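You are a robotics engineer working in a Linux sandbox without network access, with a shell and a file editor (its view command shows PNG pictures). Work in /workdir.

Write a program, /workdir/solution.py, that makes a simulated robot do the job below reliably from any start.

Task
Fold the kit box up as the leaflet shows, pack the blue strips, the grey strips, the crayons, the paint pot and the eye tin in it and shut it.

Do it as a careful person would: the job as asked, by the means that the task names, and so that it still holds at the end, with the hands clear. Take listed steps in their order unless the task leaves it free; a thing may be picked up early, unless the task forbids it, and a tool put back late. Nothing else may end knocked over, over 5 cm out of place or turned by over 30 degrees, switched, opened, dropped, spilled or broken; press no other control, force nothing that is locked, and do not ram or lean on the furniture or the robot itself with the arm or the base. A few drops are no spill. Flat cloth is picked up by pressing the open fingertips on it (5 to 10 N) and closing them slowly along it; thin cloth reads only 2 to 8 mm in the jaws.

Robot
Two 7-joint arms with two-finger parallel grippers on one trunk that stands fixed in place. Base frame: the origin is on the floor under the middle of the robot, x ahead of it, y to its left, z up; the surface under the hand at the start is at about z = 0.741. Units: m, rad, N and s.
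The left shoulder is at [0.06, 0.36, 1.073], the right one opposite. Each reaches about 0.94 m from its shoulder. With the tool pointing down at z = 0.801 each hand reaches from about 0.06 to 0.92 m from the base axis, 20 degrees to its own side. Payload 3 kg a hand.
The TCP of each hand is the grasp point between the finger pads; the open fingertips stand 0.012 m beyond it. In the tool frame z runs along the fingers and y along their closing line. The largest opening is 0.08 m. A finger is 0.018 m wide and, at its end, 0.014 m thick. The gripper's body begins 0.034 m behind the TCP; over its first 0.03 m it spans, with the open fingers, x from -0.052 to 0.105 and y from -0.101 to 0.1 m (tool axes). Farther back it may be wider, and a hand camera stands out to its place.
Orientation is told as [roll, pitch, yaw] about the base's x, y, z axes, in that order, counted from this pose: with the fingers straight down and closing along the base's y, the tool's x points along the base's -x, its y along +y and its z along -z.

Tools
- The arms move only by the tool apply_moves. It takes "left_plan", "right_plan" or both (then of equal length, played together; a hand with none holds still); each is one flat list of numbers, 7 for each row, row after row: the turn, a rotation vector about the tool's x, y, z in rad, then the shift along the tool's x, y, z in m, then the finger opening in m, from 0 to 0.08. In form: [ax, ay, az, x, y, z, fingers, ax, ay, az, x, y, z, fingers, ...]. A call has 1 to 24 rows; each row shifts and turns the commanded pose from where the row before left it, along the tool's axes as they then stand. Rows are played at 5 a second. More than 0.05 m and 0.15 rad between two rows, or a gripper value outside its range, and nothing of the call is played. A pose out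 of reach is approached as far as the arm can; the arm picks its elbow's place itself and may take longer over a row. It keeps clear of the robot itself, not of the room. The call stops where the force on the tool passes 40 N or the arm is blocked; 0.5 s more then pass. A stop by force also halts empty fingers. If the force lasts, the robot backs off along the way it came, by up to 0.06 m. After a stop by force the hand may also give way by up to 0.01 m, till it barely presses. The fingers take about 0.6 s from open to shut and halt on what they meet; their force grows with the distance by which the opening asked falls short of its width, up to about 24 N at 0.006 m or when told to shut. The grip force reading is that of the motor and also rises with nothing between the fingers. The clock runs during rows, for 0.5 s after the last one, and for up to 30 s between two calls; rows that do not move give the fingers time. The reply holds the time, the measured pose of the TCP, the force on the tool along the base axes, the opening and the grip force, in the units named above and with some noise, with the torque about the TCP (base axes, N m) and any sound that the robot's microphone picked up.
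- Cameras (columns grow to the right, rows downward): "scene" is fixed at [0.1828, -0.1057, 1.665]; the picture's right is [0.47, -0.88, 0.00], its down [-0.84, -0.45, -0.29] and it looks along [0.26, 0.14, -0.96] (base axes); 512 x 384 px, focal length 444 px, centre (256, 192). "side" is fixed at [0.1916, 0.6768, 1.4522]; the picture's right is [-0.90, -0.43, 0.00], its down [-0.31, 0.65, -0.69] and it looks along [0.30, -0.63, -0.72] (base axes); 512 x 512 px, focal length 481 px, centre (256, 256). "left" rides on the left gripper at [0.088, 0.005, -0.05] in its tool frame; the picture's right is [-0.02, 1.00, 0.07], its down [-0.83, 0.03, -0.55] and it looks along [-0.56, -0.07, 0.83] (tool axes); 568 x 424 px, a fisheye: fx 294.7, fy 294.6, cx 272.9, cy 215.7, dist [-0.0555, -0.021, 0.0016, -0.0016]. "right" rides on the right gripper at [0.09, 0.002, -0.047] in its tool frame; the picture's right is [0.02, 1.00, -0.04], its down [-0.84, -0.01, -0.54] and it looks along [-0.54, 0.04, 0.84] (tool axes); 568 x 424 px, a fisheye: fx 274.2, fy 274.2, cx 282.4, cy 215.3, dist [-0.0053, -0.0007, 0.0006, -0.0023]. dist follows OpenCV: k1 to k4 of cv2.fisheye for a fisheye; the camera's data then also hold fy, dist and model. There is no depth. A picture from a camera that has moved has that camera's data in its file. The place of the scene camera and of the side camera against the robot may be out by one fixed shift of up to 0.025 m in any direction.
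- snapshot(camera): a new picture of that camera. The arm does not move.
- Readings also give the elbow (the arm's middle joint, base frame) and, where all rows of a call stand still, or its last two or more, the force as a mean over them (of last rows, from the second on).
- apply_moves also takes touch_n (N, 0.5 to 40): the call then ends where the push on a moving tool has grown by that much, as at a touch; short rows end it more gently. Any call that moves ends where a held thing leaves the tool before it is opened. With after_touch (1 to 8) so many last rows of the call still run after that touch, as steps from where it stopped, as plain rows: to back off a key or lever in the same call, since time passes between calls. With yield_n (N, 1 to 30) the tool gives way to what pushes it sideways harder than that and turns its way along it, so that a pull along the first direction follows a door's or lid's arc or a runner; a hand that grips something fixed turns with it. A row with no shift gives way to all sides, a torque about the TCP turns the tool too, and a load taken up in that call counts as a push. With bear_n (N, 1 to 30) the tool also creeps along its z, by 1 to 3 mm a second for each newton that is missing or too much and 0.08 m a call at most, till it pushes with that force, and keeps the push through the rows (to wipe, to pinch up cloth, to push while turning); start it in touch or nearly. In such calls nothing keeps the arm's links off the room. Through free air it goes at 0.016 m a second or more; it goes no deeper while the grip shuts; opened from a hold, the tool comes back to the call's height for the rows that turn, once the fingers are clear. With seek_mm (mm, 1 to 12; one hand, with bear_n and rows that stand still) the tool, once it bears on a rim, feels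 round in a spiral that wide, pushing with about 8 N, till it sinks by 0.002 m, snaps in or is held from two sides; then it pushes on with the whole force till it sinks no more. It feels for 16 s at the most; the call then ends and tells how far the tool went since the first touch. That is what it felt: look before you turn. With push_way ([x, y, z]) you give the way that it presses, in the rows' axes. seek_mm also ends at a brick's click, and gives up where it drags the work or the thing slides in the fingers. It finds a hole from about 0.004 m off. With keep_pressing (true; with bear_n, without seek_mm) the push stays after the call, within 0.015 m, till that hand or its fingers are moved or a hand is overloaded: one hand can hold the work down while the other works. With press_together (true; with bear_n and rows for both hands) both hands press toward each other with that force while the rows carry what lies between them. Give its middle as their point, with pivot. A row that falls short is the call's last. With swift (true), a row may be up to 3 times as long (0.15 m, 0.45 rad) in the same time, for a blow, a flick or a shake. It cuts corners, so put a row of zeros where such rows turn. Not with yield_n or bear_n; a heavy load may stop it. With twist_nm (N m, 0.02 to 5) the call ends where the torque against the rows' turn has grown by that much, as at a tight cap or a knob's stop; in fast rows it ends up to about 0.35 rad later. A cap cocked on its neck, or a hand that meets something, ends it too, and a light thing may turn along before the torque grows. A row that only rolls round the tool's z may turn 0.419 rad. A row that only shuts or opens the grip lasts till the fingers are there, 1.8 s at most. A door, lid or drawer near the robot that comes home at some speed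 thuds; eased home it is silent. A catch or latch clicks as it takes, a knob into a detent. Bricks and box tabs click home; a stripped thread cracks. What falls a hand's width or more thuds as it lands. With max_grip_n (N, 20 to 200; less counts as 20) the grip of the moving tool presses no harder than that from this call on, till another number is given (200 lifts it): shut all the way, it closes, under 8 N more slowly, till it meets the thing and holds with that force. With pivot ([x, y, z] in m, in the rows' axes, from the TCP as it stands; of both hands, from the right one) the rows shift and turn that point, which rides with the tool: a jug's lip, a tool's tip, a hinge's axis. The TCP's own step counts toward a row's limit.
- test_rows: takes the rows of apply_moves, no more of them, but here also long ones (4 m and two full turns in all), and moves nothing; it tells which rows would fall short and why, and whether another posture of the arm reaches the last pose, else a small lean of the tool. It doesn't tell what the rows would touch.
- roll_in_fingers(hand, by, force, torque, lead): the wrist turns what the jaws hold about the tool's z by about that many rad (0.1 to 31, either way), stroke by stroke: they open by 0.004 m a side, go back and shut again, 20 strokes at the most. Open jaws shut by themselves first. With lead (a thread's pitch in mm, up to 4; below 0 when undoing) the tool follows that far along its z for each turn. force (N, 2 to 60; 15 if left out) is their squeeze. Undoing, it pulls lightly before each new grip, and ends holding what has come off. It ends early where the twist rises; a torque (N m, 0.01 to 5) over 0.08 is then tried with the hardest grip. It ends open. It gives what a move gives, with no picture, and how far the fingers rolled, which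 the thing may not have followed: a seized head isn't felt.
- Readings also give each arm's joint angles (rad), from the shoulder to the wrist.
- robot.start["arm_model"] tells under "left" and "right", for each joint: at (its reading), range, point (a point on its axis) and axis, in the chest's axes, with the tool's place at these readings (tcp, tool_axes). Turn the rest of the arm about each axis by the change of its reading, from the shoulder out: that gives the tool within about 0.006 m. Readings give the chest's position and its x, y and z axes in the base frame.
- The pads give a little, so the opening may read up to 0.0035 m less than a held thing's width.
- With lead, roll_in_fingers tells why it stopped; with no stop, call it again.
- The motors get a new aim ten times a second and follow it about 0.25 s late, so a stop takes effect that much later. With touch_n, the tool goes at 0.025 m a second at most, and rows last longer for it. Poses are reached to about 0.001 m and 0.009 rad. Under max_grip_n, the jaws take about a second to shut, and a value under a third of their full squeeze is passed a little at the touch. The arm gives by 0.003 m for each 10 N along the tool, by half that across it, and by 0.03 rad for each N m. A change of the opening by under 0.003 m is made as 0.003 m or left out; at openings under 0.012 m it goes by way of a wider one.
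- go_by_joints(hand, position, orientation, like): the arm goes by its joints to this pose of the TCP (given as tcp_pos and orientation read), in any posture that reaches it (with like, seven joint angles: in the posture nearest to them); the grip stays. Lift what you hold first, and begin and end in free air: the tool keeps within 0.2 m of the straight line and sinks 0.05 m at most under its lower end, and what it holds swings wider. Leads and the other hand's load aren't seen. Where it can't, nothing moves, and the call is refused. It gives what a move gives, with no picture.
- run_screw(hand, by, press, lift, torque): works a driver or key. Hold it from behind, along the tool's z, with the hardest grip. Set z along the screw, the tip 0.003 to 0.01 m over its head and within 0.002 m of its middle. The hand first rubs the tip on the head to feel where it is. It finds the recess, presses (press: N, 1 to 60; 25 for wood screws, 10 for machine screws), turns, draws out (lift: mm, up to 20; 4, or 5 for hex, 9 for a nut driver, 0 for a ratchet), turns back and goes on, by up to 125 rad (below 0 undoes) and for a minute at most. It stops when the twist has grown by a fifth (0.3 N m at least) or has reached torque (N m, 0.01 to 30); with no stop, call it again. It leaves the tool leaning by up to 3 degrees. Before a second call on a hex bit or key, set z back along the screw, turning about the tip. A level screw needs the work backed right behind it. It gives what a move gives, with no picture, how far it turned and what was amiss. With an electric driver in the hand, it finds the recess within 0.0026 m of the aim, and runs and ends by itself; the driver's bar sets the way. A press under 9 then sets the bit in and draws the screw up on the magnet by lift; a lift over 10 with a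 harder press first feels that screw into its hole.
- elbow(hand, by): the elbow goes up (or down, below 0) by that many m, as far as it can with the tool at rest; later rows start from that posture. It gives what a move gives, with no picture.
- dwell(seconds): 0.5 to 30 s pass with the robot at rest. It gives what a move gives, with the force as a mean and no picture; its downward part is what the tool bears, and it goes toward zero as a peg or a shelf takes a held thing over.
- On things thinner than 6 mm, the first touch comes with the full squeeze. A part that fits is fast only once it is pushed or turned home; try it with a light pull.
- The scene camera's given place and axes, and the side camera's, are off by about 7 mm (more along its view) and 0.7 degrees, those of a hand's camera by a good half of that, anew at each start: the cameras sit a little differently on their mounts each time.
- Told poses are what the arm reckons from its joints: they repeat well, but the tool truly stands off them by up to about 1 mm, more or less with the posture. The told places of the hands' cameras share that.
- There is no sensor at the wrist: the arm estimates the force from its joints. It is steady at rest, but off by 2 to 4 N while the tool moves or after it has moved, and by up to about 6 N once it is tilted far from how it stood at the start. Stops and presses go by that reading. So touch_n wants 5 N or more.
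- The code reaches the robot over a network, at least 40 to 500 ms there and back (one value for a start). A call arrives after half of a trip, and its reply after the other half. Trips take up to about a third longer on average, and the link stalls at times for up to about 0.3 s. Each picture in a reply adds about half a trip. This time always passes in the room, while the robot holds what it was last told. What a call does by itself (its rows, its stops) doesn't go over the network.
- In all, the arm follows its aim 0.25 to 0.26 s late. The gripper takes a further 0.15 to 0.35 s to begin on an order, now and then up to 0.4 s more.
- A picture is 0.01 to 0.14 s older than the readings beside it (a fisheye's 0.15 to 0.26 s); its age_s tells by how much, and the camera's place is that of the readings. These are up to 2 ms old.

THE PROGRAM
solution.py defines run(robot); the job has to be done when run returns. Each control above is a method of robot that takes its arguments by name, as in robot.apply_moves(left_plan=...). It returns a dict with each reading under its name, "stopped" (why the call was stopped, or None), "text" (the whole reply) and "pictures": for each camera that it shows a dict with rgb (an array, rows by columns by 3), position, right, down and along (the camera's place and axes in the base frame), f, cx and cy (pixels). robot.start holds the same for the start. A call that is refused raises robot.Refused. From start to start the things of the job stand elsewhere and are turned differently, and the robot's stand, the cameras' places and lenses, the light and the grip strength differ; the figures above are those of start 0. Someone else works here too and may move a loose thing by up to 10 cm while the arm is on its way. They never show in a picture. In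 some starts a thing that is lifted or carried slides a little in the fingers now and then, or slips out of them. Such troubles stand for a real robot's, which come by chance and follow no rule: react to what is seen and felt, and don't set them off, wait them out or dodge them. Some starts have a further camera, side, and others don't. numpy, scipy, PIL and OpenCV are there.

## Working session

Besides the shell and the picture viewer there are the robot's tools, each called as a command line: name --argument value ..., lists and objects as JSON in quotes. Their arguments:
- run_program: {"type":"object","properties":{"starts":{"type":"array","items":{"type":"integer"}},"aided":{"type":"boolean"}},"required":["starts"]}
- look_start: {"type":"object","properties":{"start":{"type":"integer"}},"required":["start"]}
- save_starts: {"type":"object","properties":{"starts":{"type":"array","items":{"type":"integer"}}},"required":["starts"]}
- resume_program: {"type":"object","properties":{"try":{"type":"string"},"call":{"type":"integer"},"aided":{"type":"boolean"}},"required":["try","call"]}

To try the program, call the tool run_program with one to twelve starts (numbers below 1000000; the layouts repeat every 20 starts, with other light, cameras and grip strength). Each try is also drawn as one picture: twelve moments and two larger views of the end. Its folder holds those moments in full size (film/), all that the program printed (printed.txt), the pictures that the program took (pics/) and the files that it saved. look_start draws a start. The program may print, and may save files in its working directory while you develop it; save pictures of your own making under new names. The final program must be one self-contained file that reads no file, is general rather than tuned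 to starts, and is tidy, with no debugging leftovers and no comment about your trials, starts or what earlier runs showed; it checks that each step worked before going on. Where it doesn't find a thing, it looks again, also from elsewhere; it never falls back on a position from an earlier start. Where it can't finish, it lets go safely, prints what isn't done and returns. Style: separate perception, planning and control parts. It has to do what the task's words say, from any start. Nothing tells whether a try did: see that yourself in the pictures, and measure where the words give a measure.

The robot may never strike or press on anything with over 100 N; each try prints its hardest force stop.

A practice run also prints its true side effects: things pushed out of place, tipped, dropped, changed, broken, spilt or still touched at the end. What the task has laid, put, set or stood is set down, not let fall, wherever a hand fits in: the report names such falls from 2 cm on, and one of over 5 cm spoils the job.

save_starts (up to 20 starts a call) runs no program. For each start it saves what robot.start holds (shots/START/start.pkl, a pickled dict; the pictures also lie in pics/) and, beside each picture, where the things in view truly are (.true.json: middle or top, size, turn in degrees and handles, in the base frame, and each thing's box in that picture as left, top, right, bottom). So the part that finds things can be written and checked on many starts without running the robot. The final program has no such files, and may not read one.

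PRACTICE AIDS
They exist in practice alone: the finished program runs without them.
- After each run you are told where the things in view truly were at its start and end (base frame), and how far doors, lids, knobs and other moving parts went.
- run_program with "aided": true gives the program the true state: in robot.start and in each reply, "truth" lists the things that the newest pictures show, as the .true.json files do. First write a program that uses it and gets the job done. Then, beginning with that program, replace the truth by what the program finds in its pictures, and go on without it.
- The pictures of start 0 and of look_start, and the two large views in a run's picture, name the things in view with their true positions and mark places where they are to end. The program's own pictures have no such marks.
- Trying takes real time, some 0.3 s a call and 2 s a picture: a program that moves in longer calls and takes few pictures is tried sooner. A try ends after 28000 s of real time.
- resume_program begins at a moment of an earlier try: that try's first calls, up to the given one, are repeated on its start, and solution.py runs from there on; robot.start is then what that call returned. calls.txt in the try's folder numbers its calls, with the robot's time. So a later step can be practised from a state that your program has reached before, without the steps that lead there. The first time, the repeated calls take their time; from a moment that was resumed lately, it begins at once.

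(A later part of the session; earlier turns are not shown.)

```bash
cd /workdir && cat src/3_things.py src/4_planning.py src/5_moves.py
```

```text
def printed_top(name, points):
    """The colours of a thing's top at points in its own frame, and which of the points lie on it."""
    kind, x, y = KINDS[name], points[..., 0], points[..., 1]
    colours = np.full(points.shape, kind.ground, np.float32)
    for colour, *shape in kind.prints:
        if len(shape) == 3:
            depth = shape[2] - np.hypot(x - shape[0], y - shape[1])
        else:
            depth = np.minimum.reduce([x - shape[0], shape[1] - x, y - shape[2], shape[3] - y])
        colours += np.clip(0.5 + depth / 2.5, 0, 1)[..., None] * (colour - colours)
    across = points[..., :2] / (np.divide(kind.size[:2], 2) - 0.5)
    return colours, np.linalg.norm(across, 2 if kind.round else np.inf, axis=-1) < 1


def shades(colours):
    return np.log(np.nan_to_num(colours, nan=90) + 20)


def pattern(colours, mask, blur):
    """The shades within the mask, blurred, as a unit vector that ignores brightness and most of a cast."""
    weight = np.repeat(mask[..., None], 3, 2).astype(np.float32)
    total, share = (cv2.GaussianBlur(image, (0, 0), blur)[mask] for image in (shades(colours) * weight, weight))
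    values = total / share
    return unit((values - 0.7 * values.mean(0) - 0.3 * values.mean()).ravel())


def likely_places(view, name, grid, count):
    """The poses on a level grid at which the picture looks most like the thing's top."""
    colours = view.sample(cv2.GaussianBlur(view.rgb, (0, 0), 1), grid)
    image, pitch = shades(colours), grid[1, 0, 0] - grid[0, 0, 0]
    half = pitch * np.ceil(np.hypot(*KINDS[name].size[:2]) / 2 / pitch)
    patch = level_grid(-half, half + 1, -half, half + 1, 0, pitch)
    yaws, scores = np.arange(0, 360, 10), []
    for yaw in yaws:
        drawn, mask = printed_top(name, patch @ turn("z", yaw))
        kernel = np.zeros_like(drawn)
        kernel[mask] = pattern(drawn, mask, 0.7).reshape(-1, 3)
        match = sum(cv2.filter2D(image[..., k], -1, kernel[..., k]) for k in range(3))
        mean, square = (cv2.filter2D(image ** power, -1, mask / mask.sum()) for power in (1, 2))
        scores.append(match / np.sqrt(mask.sum() * ((square - mean ** 2).sum(2) + 0.27 * mean.var(2) + 0.03)))
    best = np.max(scores, 0) * np.isfinite(colours[..., 0])
    peaks = sorted(zip(*np.nonzero(best == ndimage.maximum_filter(best, 15))), key=lambda at: -best[at])
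    return [Thing(name, grid[at], turn("z", yaws[np.argmax(scores, 0)[at]])) for at in peaks[:count]]


FREE = vec(30, 30, 30, 2, 2, 30, 0.3)  # doubts about a thing's shift, turn and scale
ON_ITS_LEVEL = vec(30, 30, 0, 0, 0, 30, 0)
IN_THE_JAWS = vec(30, 3, 5, 0, 30, 5, 0)


def fit_thing(views, thing, doubt):
    """Fit the print on a thing's top to the pictures; return the thing and the likeness (up to 1)."""
    length, width, _ = np.ceil(np.divide(KINDS[thing.name].size, 2))
    patch = level_grid(-length, length + 1, -width, width + 1, 0, 1)
    drawn, on_top = printed_top(thing.name, patch)
    steps = np.diag([0.4, 0.4, 0.4, 1, 1, 1, 0.01])[doubt > 0]
    prior, total = np.diag(0.03 * (steps.sum(1) / doubt[doubt > 0]) ** 2), np.zeros(len(steps))

    def points(guess):
        return guess.top + guess.scale * patch @ guess.axes.T

    def in_sight(view):
        hidden = rays_hit(view.hands, view.eye, (points(thing) - view.eye).reshape(-1, 3), 0.9)
        return on_top & np.isfinite(view.sample(view.brightness, points(thing))) & ~hidden.reshape(on_top.shape)

    def seen(guess):
        return np.concatenate([pattern(view.sample(view.rgb, points(guess)), mask, blur) for view, mask in masks])

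    for blur in (4, 2, 0.8):
        masks = [(view, mask) for view, mask in zip(views, map(in_sight, views)) if mask.sum() > 0.6 * on_top.sum()]
        if not masks:
            return thing, 0.0
        wanted = np.concatenate([pattern(drawn, mask, blur) for _, mask in masks])
        for _ in range(6):
            slopes = np.array([seen(thing.changed(step)) - seen(thing.changed(-step)) for step in steps]) / 2
            change = np.linalg.solve(slopes @ slopes.T + prior, slopes @ (wanted - seen(thing)) - prior @ total)
            change /= max(1, np.abs(change).max() / 8)
            thing, total = thing.changed(change @ steps), total + change
    return thing, float(wanted @ seen(thing)) / len(masks)


ALIKE = {"blue strips": 0.88, "grey strips": 0.88, "crayons": 0.62, "paint pot": 0.75, "eye tin": 0.6}


def best_match(views, guesses, doubt):
    """The best of the guesses once fitted to the pictures, or None if none is borne out."""
    fits = [fit_thing(views, guess, doubt) for guess in guesses]
    fits = [(thing, likeness) for thing, likeness in fits
            if likeness > ALIKE[thing.name] and abs(thing.scale - 1) < 0.16]
    return max(fits, key=lambda fit: fit[1])[0] if fits else None


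def find_thing(views, name, last_seen, grid):
    """Find a thing where it was last seen, or else with its top about on the grid."""
    return (last_seen and best_match(views, [last_seen], FREE)
            or best_match(views, [guess for view in views for guess in likely_places(view, name, grid, 2)], FREE))

# ------------------------------------------------------------------ planning

TIP = vec(0, 0, 12)  # between the fingertips, in the tool's axes
NOSE = vec(-9, 0, 12)  # the fingertips' edge that faces away from the camera
HEEL = vec(9, 0, 12)  # their edge that faces it
FINGER = 14.0  # a fingertip's thickness
HOVER = 80.0  # fingertips at this height pass over the box's walls


@dataclass(frozen=True)
class Aim:
    """A hand's pose: the tool's `point` is at `place`. No `opening` leaves the jaws as they are."""
    place: np.ndarray
    axes: np.ndarray
    opening: float = None
    point: np.ndarray = field(default_factory=TIP.copy)

    def shifted(self, shift):
        return replace(self, place=np.add(self.place, shift))

    def at_height(self, z):
        return replace(self, place=vec(*self.place[:2], z))

    def opened(self, opening):
        return replace(self, opening=opening)


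def waiting_for(aims):
    """For each hand's aim, a pose above it and toward that hand's end of the box."""
    return {hand: Aim((aim.place[0] / 2, aim.place[1] + 110 * OWN_END[hand], 125), aim.axes)
            for hand, aim in aims.items()}


def looking_down_at(x, y, z):
    """The right hand with its camera nearly over that place."""
    return Aim((x, y + 60, z + 165), attitude(90, 18, -90), 80)


OWN_END = {LEFT: 1, RIGHT: -1}
TABLE_ABOUT = 741.0
OVERVIEW = {LEFT: Aim((440, 230, 300), attitude(0, 18)), RIGHT: Aim((440, -130, 300), attitude(0, 18))}
ROUND_THE_BLANK = [{LEFT: Aim((-20, 190, 130), attitude(0)), RIGHT: Aim((-30, -130, 150), attitude(0))},
                   {LEFT: Aim((0, 170, 170), attitude(90)), RIGHT: Aim((10, -150, 110), attitude(180))},
                   {LEFT: Aim((0, 230, 120), attitude(-90)), RIGHT: Aim((0, -110, 120), attitude(90))}]
OVER_TRAY = {LEFT: Aim((0, 250, 125), attitude(-90)), RIGHT: looking_down_at(0, -60, -10)}
OVER_LID = {**OVER_TRAY, LEFT: Aim((0, 270, 125), attitude(90))}
BY_OPEN_BOX = {LEFT: Aim((0, 330, 210), attitude(-90, 20, 90)), RIGHT: looking_down_at(0, -20, 0)}
BY_SHUT_BOX = {LEFT: Aim((0, 160, 110), attitude(-90)), RIGHT: Aim((0, -140, 110), attitude(90))}

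Room = namedtuple("Room", "clear carried left_near right_far")

TRAY_ROOM = Room(clear=[(-165, 165, -150, 310), (-90, 90, -208, 0), (0, 226, 25, 100)],
                 carried=[(-142, -62, 0), (-100, 130, 0), (-60, 267, 0)],
                 left_near=[(-8, 110, 0), (0, 205, 0)], right_far=[(125, -125, 0), (70, -40, 0)])
LID_ROOM = Room(clear=[(-90, 90, -120, 345), (0, 214, 195, 270)],
                carried=[(-130, 186, 0), (-90, -76, 0)],
                left_near=[], right_far=[(-140, 186, 0)])
PACK_ROOM = Room(clear=[(-110, 130, -212, 0), (-110, 165, -130, 400)],
                 carried=[(-125, -76, 0), (-125, 76, 0)],
                 left_near=[(-20, 50, 0)], right_far=[(45, 30, 0)])


def best_frame(table, room, shoulders, now):
    """A place for the box that gives both hands the room and the reach which a stage needs."""
    best = np.inf, now
    for yaw in range(-14, 15, 2):
        axes = turn("z", yaw)
        origins = level_grid(380, 560, 60, 330, now.origin[2], 5).reshape(-1, 1, 3)
        cost = 0.3 * yaw ** 2 + 0.002 * ((origins[:, 0] - now.origin) ** 2).sum(1)
        x, y, _ = np.moveaxis((table.obstacles - origins) @ axes, 2, 0)
        for x0, x1, y0, y1 in room.clear:
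            depth = np.minimum.reduce([x - x0, x1 - x, y - y0, y1 - y]).max(1, initial=-99)
            cost += 10 * np.maximum(depth, 0) ** 2 + 0.2 * np.maximum(depth + 15, 0) ** 2
        carried, left, right = (origins + np.reshape(points, (-1, 3)) @ axes.T for points in room[1:])
        cost += 0.5 * (np.maximum(table.overhang(carried), 0) ** 2).sum(1)
        cost += 0.2 * (np.maximum(390 - np.linalg.norm((left - shoulders[LEFT])[..., :2], axis=2), 0) ** 2).sum(1)
        cost += 0.2 * (np.maximum(np.linalg.norm((right - shoulders[RIGHT])[..., :2], axis=2) - 740, 0) ** 2).sum(1)
        if cost.min() < best[0]:
            best = cost.min(), Frame(origins[cost.argmin(), 0], yaw)
    return best[1]


ELBOW_OUT = {LEFT: 42, RIGHT: -30}


def elbow_out_posture(model, hand, tcp, axes):
    """Joint angles for a pose in the chest's axes, with the elbow swung away from the other arm."""
    points, spins = 1000 * np.array(model["point"]), unit(np.array(model["axis"]))

    def misses(joints):
        bent, origin, places = np.eye(3), np.zeros(3), []
        for point, bend in zip(points, Rotation.from_rotvec(spins * (joints - model["at"])[:, None]).as_matrix()):
            places.append(bent @ point + origin)
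            bent, origin = bent @ bend, origin + bent @ (point - bend @ point)
        elbow, reach = places[3] - places[0], unit(places[4] - places[0])
        aside = unit(np.cross(UP, reach))
        swivel = np.degrees(np.arctan2(elbow @ aside, elbow @ np.cross(reach, aside)))
        twist = Rotation.from_matrix(bent @ np.transpose(model["tool_axes"]) @ axes.T).as_rotvec()
        return np.r_[bent @ model["tcp"] * 1000 + origin - tcp, 300 * twist, 0.1 * (swivel - ELBOW_OUT[hand])]

    low, high = np.transpose(model["range"])
    tries = [optimize.least_squares(misses, [0, 0.7, 0.9, 2.1, -0.7, 0.9, wrist], bounds=(low + 0.1, high - 0.1),
                                    max_nfev=60) for wrist in (-2.5, 0.8)]
    return min(tries, key=lambda result: result.cost).x


# A flap is bent to `overfold` for some `seconds`, so that it springs back to about `rest`.
Flap = namedtuple("Flap", "hand root length yaw lean_aside holder overfold seconds rest")

_ON_LID = Aim((42, 256, 3), attitude(-90, 22, 90), 46)
_BY_LID_CREASE = Aim((-10, 150, 3), attitude(90, 20, -90), 60)
FLAPS = {
    "near side": Flap(RIGHT, (-HALF_X, -62), WALL, 90, 0, Aim((62, 24, 0), attitude(0), 80), 151, 20, 87.5),
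    "far side": Flap(LEFT, (HALF_X, 62), WALL, -90, 0, Aim((-58, -24, 0), attitude(180), 80), 151, 20, 87.5),
    "near wing": Flap(RIGHT, (-LID_HALF, 184), 39, 90, 12, _ON_LID, 160, 3, 91),
    "far wing": Flap(LEFT, (LID_HALF, 233), 39, -90, 0, _BY_LID_CREASE, 160, 3, 91),
    "tuck": Flap(LEFT, (30, 267), 38.5, 0, 0, _BY_LID_CREASE, 122, 0, 61),
}
SIDES, LID_FLAPS = ("near side", "far side"), ("near wing", "far wing", "tuck")


class FlapPlan:
    """How a shut finger's outer face takes a flap by its rim and folds it over."""

    def __init__(self, name):
        self.flap, self.out = FLAPS[name], PANELS[name].outward
        self.root = vec(*self.flap.root, 0)
        self.axes = attitude(self.flap.yaw)
        self.point = TIP - FINGER * self.out @ self.axes

    def rim(self, angle):
        """The flap's lower outer edge, from the root."""
        length, half = self.flap.length, CARD / 2
        return (self.out * (length * cos(angle) + half * sin(angle))
                + UP * (half + length * sin(angle) - half * cos(angle)))

    def beside(self, angle, gap):
        aim = Aim(self.root + self.rim(angle) + gap * self.out, self.axes, 0, self.point)
        return aim.at_height(max(aim.place[2] - 8, 1.5))

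    def lifting(self, touching, angles):
        return [touching.shifted(self.rim(angle) - self.rim(angles[0])) for angle in angles]

    def pushing(self, angle):
        lean = np.interp(angle, (40, 80, 150, 165), (0, 22, 22, 0))
        slope = max(angle, 90 - lean)
        below_rim = np.interp(angle, (32, 80), (6, 10)) * (self.out * cos(slope) + UP * sin(slope))
        aside = turn("x", np.interp(angle, (40, 80), (0, self.flap.lean_aside)))
        axes = aside @ attitude(self.flap.yaw, lean, bearing(self.out))
        return Aim(self.root + self.rim(angle) - below_rim, axes, 0, self.point)

    def leaving(self, overfold):
        clear = replace(self.pushing(95), axes=turn("x", self.flap.lean_aside) @ self.axes).shifted(18 * self.out)
        return [self.pushing(angle) for angle in np.linspace(overfold, 95, 6)] + [clear, clear.at_height(HOVER)]


Ear = namedtuple("Ear", "hand yaw holder")

ON_BACK_WALL = Aim((-12, 110, 0), attitude(0), 80)
EARS = {
    "far back ear": Ear(LEFT, -90, Aim((0, -110, 0), attitude(180), 80)),
    "near back ear": Ear(RIGHT, 90, _ON_LID),
    "far front ear": Ear(RIGHT, 90, ON_BACK_WALL),
    "near front ear": Ear(RIGHT, 90, ON_BACK_WALL),
}


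def ear_plan(name, side_fold, pinch=16):
    """Aims that sweep an ear inward, pinch it toward its side wall, and leave again.

    After a front ear the side is pushed upright, or the ear's corner would stand in the inner wall's way.
    """
    across, along = PANELS[PANELS[name].parent].outward, PANELS[name].outward
    wall = HALF_X + 40 * cos(side_fold) / sin(side_fold)

    def aim(inward, beyond, z, opening):
        return Aim(across * (wall - inward) + along * (73 + beyond) + z * UP, attitude(EARS[name].yaw), opening)

    squeezed = wall - 86 + pinch / 2
    sweep = [aim(*at, 0) for at in ((-38, 52, 23), (-10, 52, 23), (8, 46, 24), (19, 33, 29), (16, 22, 35), (12, 16, 37))]
    sweep += [aim(12, 16, 37, 50)] * 2 + [aim(12, -5, 37, 50), aim(squeezed, -30, 37, 50)]
    leave = [aim(squeezed, -30, 37, 50)] * 3 + [aim(12, -5, 37, 50), aim(12, 24, 37, 50)]
    if "front" in name:
        leave += [aim(32, 24, 37, 80)] * 3 + [aim(32, -15, 37, 80)] + [aim(wall - 41.5, -15, 37, 80)] * 3
    return sweep, [aim(squeezed, -30, 37, pinch)] * 6, leave + [leave[-1].shifted(5 * across).at_height(HOVER)]


class FrontPlan:
    """How the open right hand lifts the front wall by the inner wall's rim, and rolls that over."""
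    OPENING = 62
    FIRST, SECOND = (NOSE + vec(0, side * (62 / 2 + FINGER), 0) for side in (1, -1))

    @staticmethod
    def rim(angle):
        return 55 * vec(0, 1 - cos(angle), sin(angle))

    def finger(self, point, place, yaw, roll):
        return Aim(place, turn("y", roll) @ attitude(yaw), self.OPENING, point)

    def before_rim(self):
        return self.finger(self.FIRST, (-45, -185, 0), 87, -0.4)

    def lifting(self, start):
        """The first finger lifts the rim by friction, so that the second gets under it."""
        angles = [0] * 6 + list(np.cumsum(np.linspace(1, 2.6, 8)))
        aims = [self.finger(self.FIRST, start + self.rim(a), 87, -0.4 + 6.4 * a / angles[-1]) for a in angles]
        aims += [self.finger(self.FIRST, aims[-1].place, yaw, 6) for yaw in (88.5, 90)]
        second = aims[-1].place + aims[-1].axes @ (self.SECOND - self.FIRST)
        aims += [self.finger(self.SECOND, second, yaw, 6) for yaw in (91.5, 93)]
        return aims + [self.finger(self.SECOND, second + self.rim(a) - self.rim(angles[-1]), 93 + k, 6 - k)
                       for k, a in enumerate((17, 20, 23, 26))]

    def raising(self):
        middle = TIP - vec(0, (self.OPENING + FINGER) / 2, 0)
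        return [self.finger(middle, (42, -HALF_Y - out - 9 * abs(sin(yaw)) - 7 * abs(cos(yaw)), z), yaw, 0)
                for out, z, yaw in ((86, 27, 100), (78, 41, 110), (66, 55, 125), (48, 68, 150), (35, 74, 165),
                                    (22, 77, 180), (-5, 77, 180), (-26, 73, 180))]

    @staticmethod
    def astride(x, y, z, opening):
        return Aim((x, y, z), attitude(180, 15), opening)

    def rolling(self):
        """The inner finger draws outward as it bends the inner wall down, to keep the front wall off the ears."""
        return [self.astride(*at) for at in (
            (52, -75, 70, 56), (52, -63, 66, 40), (52, -65.5, 58, 40), (52, -66, 47, 40), (52, -65.5, 37, 33),
            (52, -68, 30, 26), (52, -70.5, 24, 20), (52, -70.5, 16, 20), (40, -73, 15, 14), (40, -73, 13, 9))]


def on_front_wall(z, opening):
    return Aim((0, -73, z), attitude(180), opening)


def behind_lid(y, z, lean, x=0):
    return Aim((x, y, z), attitude(-90, lean, 90), 66, NOSE)


def tipped(aim, angle):
    """An aim that moves with the tray as that tips forward over its front edge."""
    edge = vec(0, -78, 0)
    return replace(aim, place=edge + turn("x", angle) @ (aim.place - edge), axes=turn("x", angle) @ aim.axes)


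def under_lid(tip, slope, lean, x=0):
    """The left fingertips far out under the lid, which rises at `slope` from the tipped tray."""
    _, y, z = tipped(behind_lid(HALF_Y, CARD / 2, 0), tip).place
    return behind_lid(y + 165 * cos(slope), z + 165 * sin(slope), lean, x)


def on_lid(fold, distance, above=CARD / 2):
    """y and z of a point of the lid, with the back wall upright."""
    return (HALF_Y - distance * sin(fold) + above * cos(fold),
            WALL + CARD / 2 + distance * cos(fold) + above * sin(fold))


def astride_lid(fold, yaw=0, roll=8):
    """The left hand with one finger on the lid and, at yaw 0, the other behind the back wall."""
    return Aim((-22 - 7 * sin(yaw), *on_lid(fold, 66 - 7 * cos(yaw))),
               turn("x", fold - 90) @ turn("z", yaw) @ turn("x", -roll) @ FINGERS_DOWN, 66, TIP - vec(0, 33, 0))


def against_tuck(lid_fold, tuck_fold):
    """The right fingertips on the tuck's outer face."""
    slope, distance = tuck_fold + lid_fold - 90, np.interp(tuck_fold, (55, 108), (31, 26))
    y, z = on_lid(lid_fold, LID_LENGTH, 0)
    place = (-15, y + 2 - distance * cos(slope) - CARD / 2 * sin(slope), z - distance * sin(slope) + CARD / 2 * cos(slope))
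    return Aim(place, attitude(90, 33, -90), 60, NOSE)




Grasp = namedtuple("Grasp", "aim leeway tight_side")


def tip_depth(thing):
    """How far the fingertips reach below a thing's top."""
    return min(thing.size[2] - 6, 18)


def plan_grasp(thing, obstacles):
    """The grasp, in the base frame, that keeps the fingers best clear of the obstacle points."""
    if KINDS[thing.name].round:
        options = [(yaw, 0, abs(yaw - 110) / 100) for yaw in range(20, 200, 10)]
    else:
        options = [(100 + wrap(thing.yaw - 100, 180), along, abs(along) / 8) for along in range(-24, 25, 3)]
    grasps = []
    for yaw, along, awkward in options:
        axes = turn("z", yaw)
        place = thing.top + axes @ (along, 0, -tip_depth(thing))
        x, y, z = ((obstacles - place) @ axes).T
        gap = np.abs(y) - thing.size[1] / 2 - np.interp(z, (18, 37, 43, 46), (FINGER, 26, 26, 80))
        beside = (z > -2) & (np.abs(x) < np.where(z < 43, 12, 34))
        left, right = (gap[beside & (side * y > 0)].min(initial=14) for side in (1, -1))
        aim = Aim(place + axes[:, 1] * (left - right) / 4, attitude(yaw), thing.size[1] + (left + right) / 2)
        grasp = Grasp(aim, min(left, right), axes[:, 1] * (1 if left < right else -1))
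        grasps.append((min(grasp.leeway, 9) - awkward, grasp))
    return max(grasps, key=lambda rated: rated[0])[1]


def prying(thing, grasp):
    """The shut fingers, leant so that one edge dips into the gap that is too tight for a grasp."""
    side, gap = grasp.tight_side, FINGER + grasp.leeway
    axes = attitude(bearing(-grasp.aim.axes[:, 0]), 28, bearing(side))
    place = grasp.aim.place + side * ((thing.top - grasp.aim.place) @ side + thing.size[1] / 2 + 0.7 * gap)
    return Aim(place, axes, 0, TIP + FINGER * side @ grasp.aim.axes).at_height(thing.top[2] + 3)


STRIPS_FROM, ELBOW_ROOM = -66, 15


def slot(thing, strips):
    """Where the middle of a thing's top is set down in the box, and the hand's yaw there.

    The bundles of strips lie side by side and carry the crayons and the tin; the pot stands beside them.
    The first bundle is set down ELBOW_ROOM short of its place, which the fingers need at the wall.
    """
    (length, width, height), (_, strip_width, strip_height) = thing.size, strips.size
    x, y, below, yaw = {
        "blue strips": (STRIPS_FROM + ELBOW_ROOM + width / 2, 1.5, 0, 90),
        "grey strips": (STRIPS_FROM + strip_width + FINGER + 5 + width / 2, 1.5, 0, 90),
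        "crayons": (STRIPS_FROM + length / 2, -45 + width / 2, strip_height, 180),
        "paint pot": (46, 20, 0, 180),
        "eye tin": (STRIPS_FROM + strip_width + 10, 32, strip_height, 90),
    }[thing.name]
    return vec(x, y, CARD + below + height), yaw


def lies_inside(thing, box):
    """Whether the thing lies in the box clear of the lid, its wings and its tuck."""
    x, y, z = box.frame.from_base(thing.rim()).T
    return np.abs(x).max() < 74 and y.min() > -64 and y.max() < 73 and z.max() < 54
```

```bash
cd /workdir && cat src/6_control.py dev/hooks.py dev/prog.py dev/mock.py
```

```text
# ------------------------------------------------------------------- control

class Arms:
    """Moves the hands along aims that are given in `frame`, and takes their pictures."""

    def __init__(self, robot):
        self.robot, self.reply = robot, robot.start
        self.model = robot.start["arm_model"]
        self.chest = 1000 * np.array(robot.start["chest position"])
        self.shoulders = {hand: self.chest + 1000 * np.array(self.model[hand]["point"][0]) for hand in HANDS}
        self.frame = Frame(vec(0, 0, 0))
        self.sent = {hand: self.measured(hand) for hand in HANDS}
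        self.opening = {hand: min(self.width(hand), 80) for hand in HANDS}
        self.mounts = {hand: np.zeros(len(MOUNT_DOUBT)) for hand in HANDS}

    def measured(self, hand):
        axes = Rotation.from_euler("xyz", self.reply[f"{hand}_orientation"]).as_matrix() @ FINGERS_DOWN
        return 1000 * np.array(self.reply[f"{hand}_tcp_pos"]), axes

    def at(self, hand, point=TIP):
        """Where the hand is."""
        tcp, axes = self.measured(hand)
        return Aim(self.frame.from_base(tcp + axes @ point), self.frame.axes.T @ axes, None, point)

    def aim(self, hand, point=TIP):
        """Where the hand has been told to be."""
        tcp, axes = self.sent[hand]
        return Aim(self.frame.from_base(tcp + axes @ point), self.frame.axes.T @ axes, None, point)

    def force(self, hand):
        return self.reply[f"{hand}_force"] @ self.frame.axes

    def width(self, hand):
        return 1000 * self.reply[f"{hand}_grip_width"]

    def in_base(self, aim):
        axes = self.frame.axes @ aim.axes
        return self.frame.to_base(aim.place) - axes @ aim.point, axes

    def from_base(self, aim):
        return replace(aim, place=self.frame.from_base(aim.place), axes=self.frame.axes.T @ aim.axes)

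    def play(self, ways, step=30.0, **options):
        """Play equally long lists of aims, one for each hand; return why that stopped early, if it did."""
        rows = {hand: [] for hand in ways}
        for aims in zip(*ways.values()):
            legs = {}
            for hand, aim in zip(ways, aims):
                (tcp, axes), goal = self.sent[hand], self.in_base(aim)
                legs[hand] = axes, Rotation.from_matrix(axes.T @ goal[1]).as_rotvec(), goal[0] - tcp
                self.sent[hand] = goal
                if aim.opening is not None:
                    self.opening[hand] = np.clip(aim.opening, 0, 80)
            count = 1 + int(max(max(np.linalg.norm(twist) / 0.123, np.linalg.norm(shift) / (step + 1e-3))
                                for _, twist, shift in legs.values()))
            for hand, (axes, twist, shift) in legs.items():
                for k in range(count):
                    stride = shift / count @ axes @ Rotation.from_rotvec(twist * k / count).as_matrix()
                    rows[hand].append([*twist / count, *stride / 1000, self.opening[hand] / 1000])
        for first in range(0, len(rows[hand]), 24):
            plans = {f"{hand}_plan": np.ravel(rows[hand][first:first + 24]).tolist() for hand in ways}
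            self.reply = self.robot.apply_moves(**plans, **options)
            if self.reply["stopped"]:
                break
        if self.reply["stopped"] or "bear_n" in options:
            self.sent.update({hand: self.measured(hand) for hand in ways})
        return self.reply["stopped"]

    def miss(self, hand):
        return np.linalg.norm(self.at(hand).place - self.aim(hand).place)

    def move_both(self, ways, step=30.0, slack=4.0):
        """Follow the aims against little resistance, and make sure of arriving."""
        for _ in range(3):
            stopped = self.play(ways, step)
            if stopped and "left the tool" not in stopped:
                raise Trouble(stopped)
            misses = {hand: self.miss(hand) for hand in ways}
            for hand in ways:
                if np.linalg.norm(self.force(hand)) < 9:
                    self.sent[hand] = blend(self.sent[hand], self.measured(hand), 1 if misses[hand] > 1.5 else 0.4)
            if max(misses.values()) < slack and not stopped:
                return
            ways = {hand: aims[-1:] for hand, aims in ways.items()}
        raise Trouble("a hand did not get to where it was sent")

    def move(self, hand, *aims, **options):
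        self.move_both({hand: aims}, **options)

    def push(self, hand, aim, step=4.0):
        """Go to an aim against card that may hold the hand short of it."""
        for _ in range(3):
            stopped = self.play({hand: [aim]}, step)
            if not stopped:
                return
            if "left the tool" not in stopped:
                raise Trouble(stopped)

    def shift(self, hand, shift, **options):
        self.move(hand, self.aim(hand).shifted(shift), **options)

    def swing(self, hand, aim):
        """Go through free air by the joints, ending with the elbow out."""
        tcp, axes = self.in_base(aim)
        like = elbow_out_posture(self.model[hand], hand, tcp - self.chest, axes)
        try:
            self.reply = self.robot.go_by_joints(
                hand=hand, position=(tcp / 1000).tolist(), like=like.tolist(),
                orientation=Rotation.from_matrix(axes @ FINGERS_DOWN).as_euler("xyz").tolist())
            self.sent[hand] = self.measured(hand)
        except self.robot.Refused:
            self.move(hand, aim)

    def touch(self, hand, shift, step=1.0, force=5):
        """Feel the way along `shift`; tell whether the hand met something."""
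        return bool(self.play({hand: [self.aim(hand).shifted(shift)]}, step, touch_n=force))

    def lower(self, hand, aim):
        """Go to an aim slowly, and stop at anything in the way."""
        if self.play({hand: [aim]}, 5, touch_n=10):
            raise Trouble("something is in the hand's way")
        if self.miss(hand) > 4:
            self.move(hand, aim, step=5)

    def ease_off(self, hand, shift, opening=None):
        """Move a hand from where it is, whether or not that gets stopped."""
        self.play({hand: [self.at(hand).shifted(shift).opened(opening)]}, 12)
        self.sent[hand] = self.measured(hand)

    def press(self, hand, aims, way, force, **options):
        """Follow the aims while pushing along `way` with that force."""
        return self.play({hand: aims}, bear_n=force, push_way=(way @ aims[0].axes).tolist(), **options)

    def wait(self, seconds):
        self.reply = self.robot.dwell(seconds=seconds)

    def views(self, *cameras):
        self.wait(0.5)
        solids = {hand: hand_solids(*self.measured(hand), self.width(hand)) for hand in HANDS}
        return [View(camera, self.robot.snapshot(camera=camera)["pictures"][camera],
                     solids[camera][:-2] + solids[other_hand(camera)], self.mounts[camera]) for camera in cameras]


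def other_hand(hand):
    return LEFT if hand == RIGHT else RIGHT


def blend(pose, other, share):
    twist = Rotation.from_matrix(pose[1].T @ other[1]).as_rotvec()
    return pose[0] + share * (other[0] - pose[0]), pose[1] @ Rotation.from_rotvec(share * twist).as_matrix()




# ================= DEV HOOKS =================
import pickle, base64, zlib, sys, traceback, time
np.set_printoptions(suppress=True, linewidth=200, precision=1)
LOG = open('log.txt', 'w', buffering=1); JL = open('joints.txt', 'w', buffering=1)
def log(*a): print(*a, file=LOG)
TN = {'left side': 'near side', 'right side': 'far side', 'left front ear': 'near front ear', 'right front ear': 'far front ear', 'left back ear': 'near back ear',
      'right back ear': 'far back ear', 'left lid wing': 'near wing', 'right lid wing': 'far wing', 'lid flap': 'tuck'}
def short(n): return {'front wall': 'FW', 'back wall': 'BW', 'inner wall': 'IW', 'wall top': 'WT'}.get(n) or ''.join(w[0] for w in n.split())
class Dev: n = 0; job = None; true = {}; shown = {}; things = {}; seen = {}; nview = 0; bx = None
def true_frame():
    t = Dev.things.get('kit box')
    if t: return Frame(np.array(t['centre']) * 1000 - (0, 0, 1.5), t['yaw'])
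def callers():
    f = sys._getframe(2); out = []
    while f and f.f_code.co_name != 'run':
        if f.f_code.co_name not in ('play', 'move_both', 'move', 'call', 'wrapped', '<listcomp>', '<lambda>', 'attempt'): out.append(f.f_code.co_name)
        f = f.f_back
    return '<'.join(out[:2])
class Proxy:
    def __init__(s, r): s.r = r; s.start = r.start; s.Refused = r.Refused; s.note(r.start)
    def note(s, rep):
        for t in rep.get('truth') or []:
            Dev.things[t['name']] = t; Dev.seen[t['name']] = Dev.n
            if 'now' in t: Dev.true[TN.get(t['name'][8:], t['name'][8:])] = t['now']
    def __getattr__(s, name):
        def call(**kw):
            try: rep = getattr(s.r, name)(**kw)
            except s.Refused as e: log('REFUSED', name, callers(), str(e)[:200]); raise
            Dev.n += 1; s.note(rep); F = Dev.job.arms.frame
            out = [f'#{Dev.n} {callers()}']
            hs = [h for h in HANDS if h + '_plan' in kw or kw.get('hand') == h]
            for h in hs:
                R = Rotation.from_euler('xyz', rep[h + '_orientation']).as_matrix() @ FINGERS_DOWN
                out.append(f"{h[0]}{F.from_base(np.array(rep[h + '_tcp_pos']) * 1000 + R @ TIP).round(1).tolist()} F{(rep[h + '_force'] @ F.axes).round().astype(int).tolist()} g{rep[h + '_grip_width'] * 1000:.1f}".replace(', ', ','))
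            a = {k: v for k, v in Dev.true.items() if abs(v - Dev.shown.get(k, 0)) > 1.5}; Dev.shown.update(a)
            if a: out.append(' '.join(f'{short(k)}={v:.0f}' for k, v in sorted(a.items())))
            T = true_frame()
            if T and (Dev.bx is None or np.linalg.norm(T.origin - Dev.bx.origin) > 1.6 or abs(T.yaw - Dev.bx.yaw) > 1.5):
                Dev.bx = T; out.append(f'box{F.from_base(T.origin).round().astype(int).tolist()} y{T.yaw - F.yaw:.0f}')
            for k in KINDS:
                t = Dev.things.get(k); c = t and np.r_[F.from_base(np.array(t['centre']) * 1000), t['yaw'] - F.yaw, t.get('tilt', 0)]
                if t and np.abs(np.r_[np.array(t['centre']) * 1000, t.get('tilt', 0)] - Dev.shown.get(k, 0)).max() > 2.5:
                    if k in Dev.shown: out.append(f'{k.split()[0]}{c.round().astype(int).tolist()}'.replace(', ', ','))
                    Dev.shown[k] = np.r_[np.array(t['centre']) * 1000, t.get('tilt', 0)]
            if rep.get('stopped'): out.append(('STOP ' + str(rep['stopped']).split('; the commanded')[0].split(' (the readings')[0].split(': ', 1)[-1]).replace('STOP the force on the tool changed by as much as was asked', 'touch'))
            for ln in rep.get('text', '').split('\n'):
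                if 'heard' in ln: out.append('SND ' + ln)
            if len(out) > 1: log(' | '.join(out))
            if 'left_joint angles' in rep: JL.write(repr([str(Dev.n), rep['left_joint angles'], rep['right_joint angles'], rep.get('stopped')]) + '\n')
            return rep
        return call
def plain(b): return (b.frame.origin, b.frame.yaw, dict(b.folds)) if b else None
_views = Arms.views
def views(s, *c):
    vs = _views(s, *c); T = true_frame()
    pickle.dump(dict(n=Dev.n, who=callers(), views=[(v.camera, dict(v.picture, rgb=cv2.imencode('.png', np.asarray(v.picture['rgb'], np.uint8))[1]), v.hands, v.mount.copy()) for v in vs],
                     box=plain(Dev.job.box), true=T and (T.origin, T.yaw, dict(Dev.true)), things=dict(Dev.things)), open(f'look{Dev.n:03d}.pkl', 'wb'))
    return vs
Arms.views = views
_fit = fit_box
def fit_box(views, box, creases=(), **kw):
    f = _fit(views, box, creases, **kw); T = true_frame(); F = f.box.frame
    log(f'  FIT#{Dev.n} {F.origin} y{F.yaw:.1f} n{f.agreeing} {f.share:.2f}', f'err{F.from_base(T.origin)} {T.yaw - F.yaw:.1f}' if T else '',
        ' '.join(f'{short(k)}={f.box.fold(k):.0f}~{f.doubt[k]:.1f}' + (f'({Dev.true[k]:.0f})' if k in Dev.true else '') for k in creases),
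        *([v.mount for v in views[:2]] if kw.get('mounts') else []))
    return f
_best = best_frame
def best_frame(table, *a):
    f = _best(table, *a); log('  GOAL', f.origin, f.yaw, 'edge', round(table.edge), round(table.slope, 2)); return f
_print = print
def print(*a, **k):
    if 'file' in k: _print(*a, **k)
    else: _print('  SAY', *a, file=LOG)
RENAME = {'pack': 'pack the blue strips'}
_ft = fit_thing; _bm = best_match
def best_match(views, guesses, doubt):
    global fit_thing
    fits = []
    def fit_thing(*a): fits.append(_ft(*a)); return fits[-1]
    x = _bm(views, guesses, doubt); t = Dev.things.get(guesses[0].name); o = ''
    if x:
        o = f'{Dev.job.box.frame.from_base(x.top)} y{x.yaw:.0f} tilt{np.degrees(np.arccos(min(1, x.axes[2, 2]))):.0f}'
        if t: o += f" err{x.top - np.r_[t['centre'][:2], t['foot_top_z'][1]] * 1000} {wrap(x.yaw - t['yaw'], 180):.0f} L{x.size[0] - t['size'][0] * 1000:.1f}"
    log(f'  THING#{Dev.n} {guesses[0].name}', ' '.join(f'{l:.2f}' for _, l in fits), o); return x
def freeze(o):
    if isinstance(o, (Frame, Box, Table, Aim)) or type(o).__name__ in ('Thing', 'Board'): return ('@', type(o).__name__, freeze(vars(o)))
    if isinstance(o, dict): return {k: freeze(v) for k, v in o.items()}
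    return o
def thaw(o):
    if isinstance(o, tuple) and len(o) == 3 and isinstance(o[0], str) and o[0] == '@':
        x = object.__new__(globals()[o[1]]); x.__dict__.update(thaw(o[2])); return x
    if isinstance(o, dict): return {k: thaw(v) for k, v in o.items()}
    return o
def run(robot):
    first = 0
    if STATE:
        st = pickle.loads(zlib.decompress(base64.b64decode(STATE))); Dev.n = st['n']
        robot.start.setdefault('arm_model', st['arms']['model']); robot.start.setdefault('chest position', st['arms']['chest'] / 1000)
        for k, v in st['arms']['reply'].items(): robot.start.setdefault(k, v)
    job = Dev.job = Job(Proxy(robot))
    steps = STEPS; names = [getattr(s, '__name__', None) or s[0] for s in steps]
    if STATE:
        vars(job).update(thaw(st['job'])); vars(job.arms).update(thaw(st['arms'])); first = names.index(RENAME.get(st['name'], st['name']))
        job.goal = job.goal or (job.box and first > 1 and job.box.frame) or None
    for i, step in list(enumerate(steps))[first:]:
        if names[i] == UNTIL: break
        a = {k: v for k, v in vars(job.arms).items() if k != 'robot'}; a['reply'] = {k: v for k, v in a['reply'].items() if k not in ('pictures', 'truth')}
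        pickle.dump(dict(n=Dev.n, name=names[i], job=freeze({k: v for k, v in vars(job).items() if k != 'arms'}), arms=freeze(a)), open(f'state{i:02d}.pkl', 'wb'))
        log(f'== {i} {names[i]} call {Dev.n} t={job.arms.reply.get("t")}')
        try: (step if callable(step) else lambda: job.attempt(*step))()
        except Trouble as e: log('FAILED', e); _print('FAILED', names[i], e); break
        except Exception: log(traceback.format_exc()); _print('CRASH', names[i]); break
    log('== end', Dev.n, job.arms.reply.get('t'), {short(k): round(v) for k, v in Dev.true.items() if abs(v) > 2})
import glob,sys,types
src=''.join(open(f).read() for f in sorted(glob.glob('/workdir/src/[0-9]_*.py')))
exec(compile(src,'/tmp/prog_all.py','exec')); open('/tmp/prog_all.py','w').write(src)
np.set_printoptions(suppress=True,linewidth=200,precision=2)
import pickle
def load_look(path,mounts=None):
    d=pickle.load(open(path,'rb'))
    d['V']=[View(c,dict(p,rgb=cv2.imdecode(p['rgb'],1)),h,m if mounts is None else mounts[c]) for c,p,h,m in d['views']]
    for k in ('box','true'):
        if d[k]: d[k]=Box(Frame(d[k][0],d[k][1]),d[k][2])
    return d
def rundir(r): return sorted(glob.glob('/workdir/runs/'+r+('' if 'start' in r else '*')))[-1]
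def looks(r): return sorted(glob.glob(rundir(r)+'/look*.pkl'))
def draw(v,box,reach=3,gain=0,scale=1):
    im=cv2.resize(np.ascontiguousarray(v.rgb[...,::-1]).astype(np.uint8),None,fx=scale,fy=scale,interpolation=cv2.INTER_CUBIC); P,N,_=silhouette(v,box)
    if len(P):
        o,c,_=edge_offsets(v,P,N,reach); a=(np.stack(v.project(P),1)+.5)*scale; b=(np.stack(v.project(P+N*o[:,None]*gain),1)+.5)*scale
        for p,q,oo,cc in zip(a,b,o,c):
            col=(255,0,0) if cc<.3 else (0,255,0) if abs(oo)<1 else (0,0,255)
            cv2.circle(im,tuple(p.astype(int).tolist()),1,col,-1)
            if gain and cc>.3: cv2.line(im,tuple(p.astype(int).tolist()),tuple(q.astype(int).tolist()),col)
    return im
def mont(ims,k=3,path='/tmp/a.png'):
    h=max(i.shape[0] for i in ims); w=max(i.shape[1] for i in ims); ims=[cv2.copyMakeBorder(i,0,h-i.shape[0],0,w-i.shape[1],0) for i in ims]
    k=min(k,len(ims)); ims+=[ims[0]*0]*(-len(ims)%k); cv2.imwrite(path,np.vstack([np.hstack(ims[i:i+k]) for i in range(0,len(ims),k)]))
"""kinematic dry run: mock.py FIRST LAST [x,y,yaw ...] prints worst gaps per step"""
import sys,pickle
sys.path.insert(0,'/workdir/dev')
import prog as P, arm as A, numpy as np
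from scipy.spatial.transform import Rotation as Rot
S=pickle.load(open('/workdir/shots/0/start.pkl','rb'))
class Mock:
    class Refused(Exception): pass
    def __init__(s):
        s.q={h:np.array(S[h+'_joint angles']) for h in P.HANDS}; s.g={h:.08 for h in P.HANDS}; s.start={**S,**s.rep()}; s.reset()
    def reset(s): s.w={}
    def rep(s,stopped=None):
        r=dict(stopped=stopped,text='heard: click, click',t=0)
        for h in P.HANDS:
            _,_,p,R=A.fk(h,s.q[h]); r.update({h+'_tcp_pos':p,h+'_orientation':Rot.from_matrix(R@P.FINGERS_DOWN).as_euler('xyz'),h+'_force':np.zeros(3),h+'_grip_width':s.g[h],h+'_joint angles':s.q[h]})
        return r
    def who(s):
        f=sys._getframe(2); o=[]
        while f and f.f_code.co_name!='<module>':
            if 'prog_all' in f.f_code.co_filename and 'Arms' not in f.f_code.co_qualname: o.append(f'{f.f_code.co_name}:{f.f_lineno}')
            f=f.f_back
        return o[0] if o else ''
    def note(s,hands=True):
        q=s.q; v={'arms':A.gap(q['left'],q['right'])[0],'self':A.selfgap('left',q['left']),'lim':min(A.limit(h,q[h])[0] for h in q)*100}
        H=[(*A.fk(h,q[h])[2:],s.g[h]*1000) for h in q]
        if hands and np.linalg.norm(H[0][0]-H[1][0])<.25: v['hands']=A.hands(*H)
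        for k,x in v.items():
            if x<s.w.get(k,(1e9,))[0]: s.w[k]=(x,s.who())
    def apply_moves(s,left_plan=None,right_plan=None,touch_n=None,**kw):
        plans={h:np.reshape(p,(-1,7)) for h,p in (('left',left_plan),('right',right_plan)) if p}; n=len(next(iter(plans.values())))
        pose={h:list(A.fk(h,s.q[h])[2:]) for h in plans}; n=int(n*.5) if touch_n else n; d=0
        for i in range(n):
            for h,rows in plans.items():
                p,R=pose[h]; pose[h]=[p+R@rows[i,3:6],R@Rot.from_rotvec(rows[i,:3]).as_matrix()]; s.g[h]=rows[i,6]; d+=np.linalg.norm(rows[i,3:6])+.15*np.linalg.norm(rows[i,:3])
            if d>.012 or i==n-1:
                d=0
                for h in plans:
                    q=A.ik(h,*pose[h],s.q[h])
                    if np.isnan(q).any(): s.w['UNREACH']=(0,s.who())
                    else: s.q[h]=q
                s.note()
        return s.rep('touch' if touch_n else None)
    def go_by_joints(s,hand,position,orientation,like):
        q=A.ik(hand,np.array(position),Rot.from_euler('xyz',orientation).as_matrix()@P.FINGERS_DOWN,like); q0=s.q[hand]
        if np.isnan(q).any(): s.w['UNREACH']=(0,s.who()); q=np.array(like)
        for k in np.linspace(0,1,7)[1:]: s.q[hand]=q0+(q-q0)*k; s.note()
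        return s.rep()
    def dwell(s,seconds): return s.rep()
def dry(first,last,x,y,yaw,show=dict(arms=22,hands=8,self=15,lim=15,UNREACH=1)):
    m=Mock(); job=P.Job(m); F=P.Frame(P.vec(x,y,741),yaw); job.adopt(P.Box(F))
    P.best_frame=lambda *a:F
    P.find_box=lambda v,b,u:b; P.Arms.views=lambda *a:[]; job.goal=F; P.Arms.width=lambda s,h:max(9,s.reply[h+'_grip_width']*1000)
    for h,yy in zip(P.HANDS,(250,-150)): job.arms.swing(h,P.Aim((0,yy,130),P.attitude(-90 if h=='left' else 90)))
    print('frame',x,y,yaw)
    for st in [x for x in P.STEPS[first:last+1] if 'pack' not in x[0]]:
        m.reset(); name=getattr(st,'__name__',None) or st[0]
        try: [st[2](job,x) for x in st[1](job)]; st[1](job)
        except P.Trouble as e: print('   ',name,'TROUBLE',e)
        o=[f'{k} {v:.0f} {w}' for k,(v,w) in m.w.items() if v<show[k]]
        if o: print('   ',name,' | '.join(o))
if __name__=='__main__':
    for f in sys.argv[3:] or ['455,140,0','470,270,0','440,210,6','470,200,-6']: dry(int(sys.argv[1]),int(sys.argv[2]),*eval(f))
```

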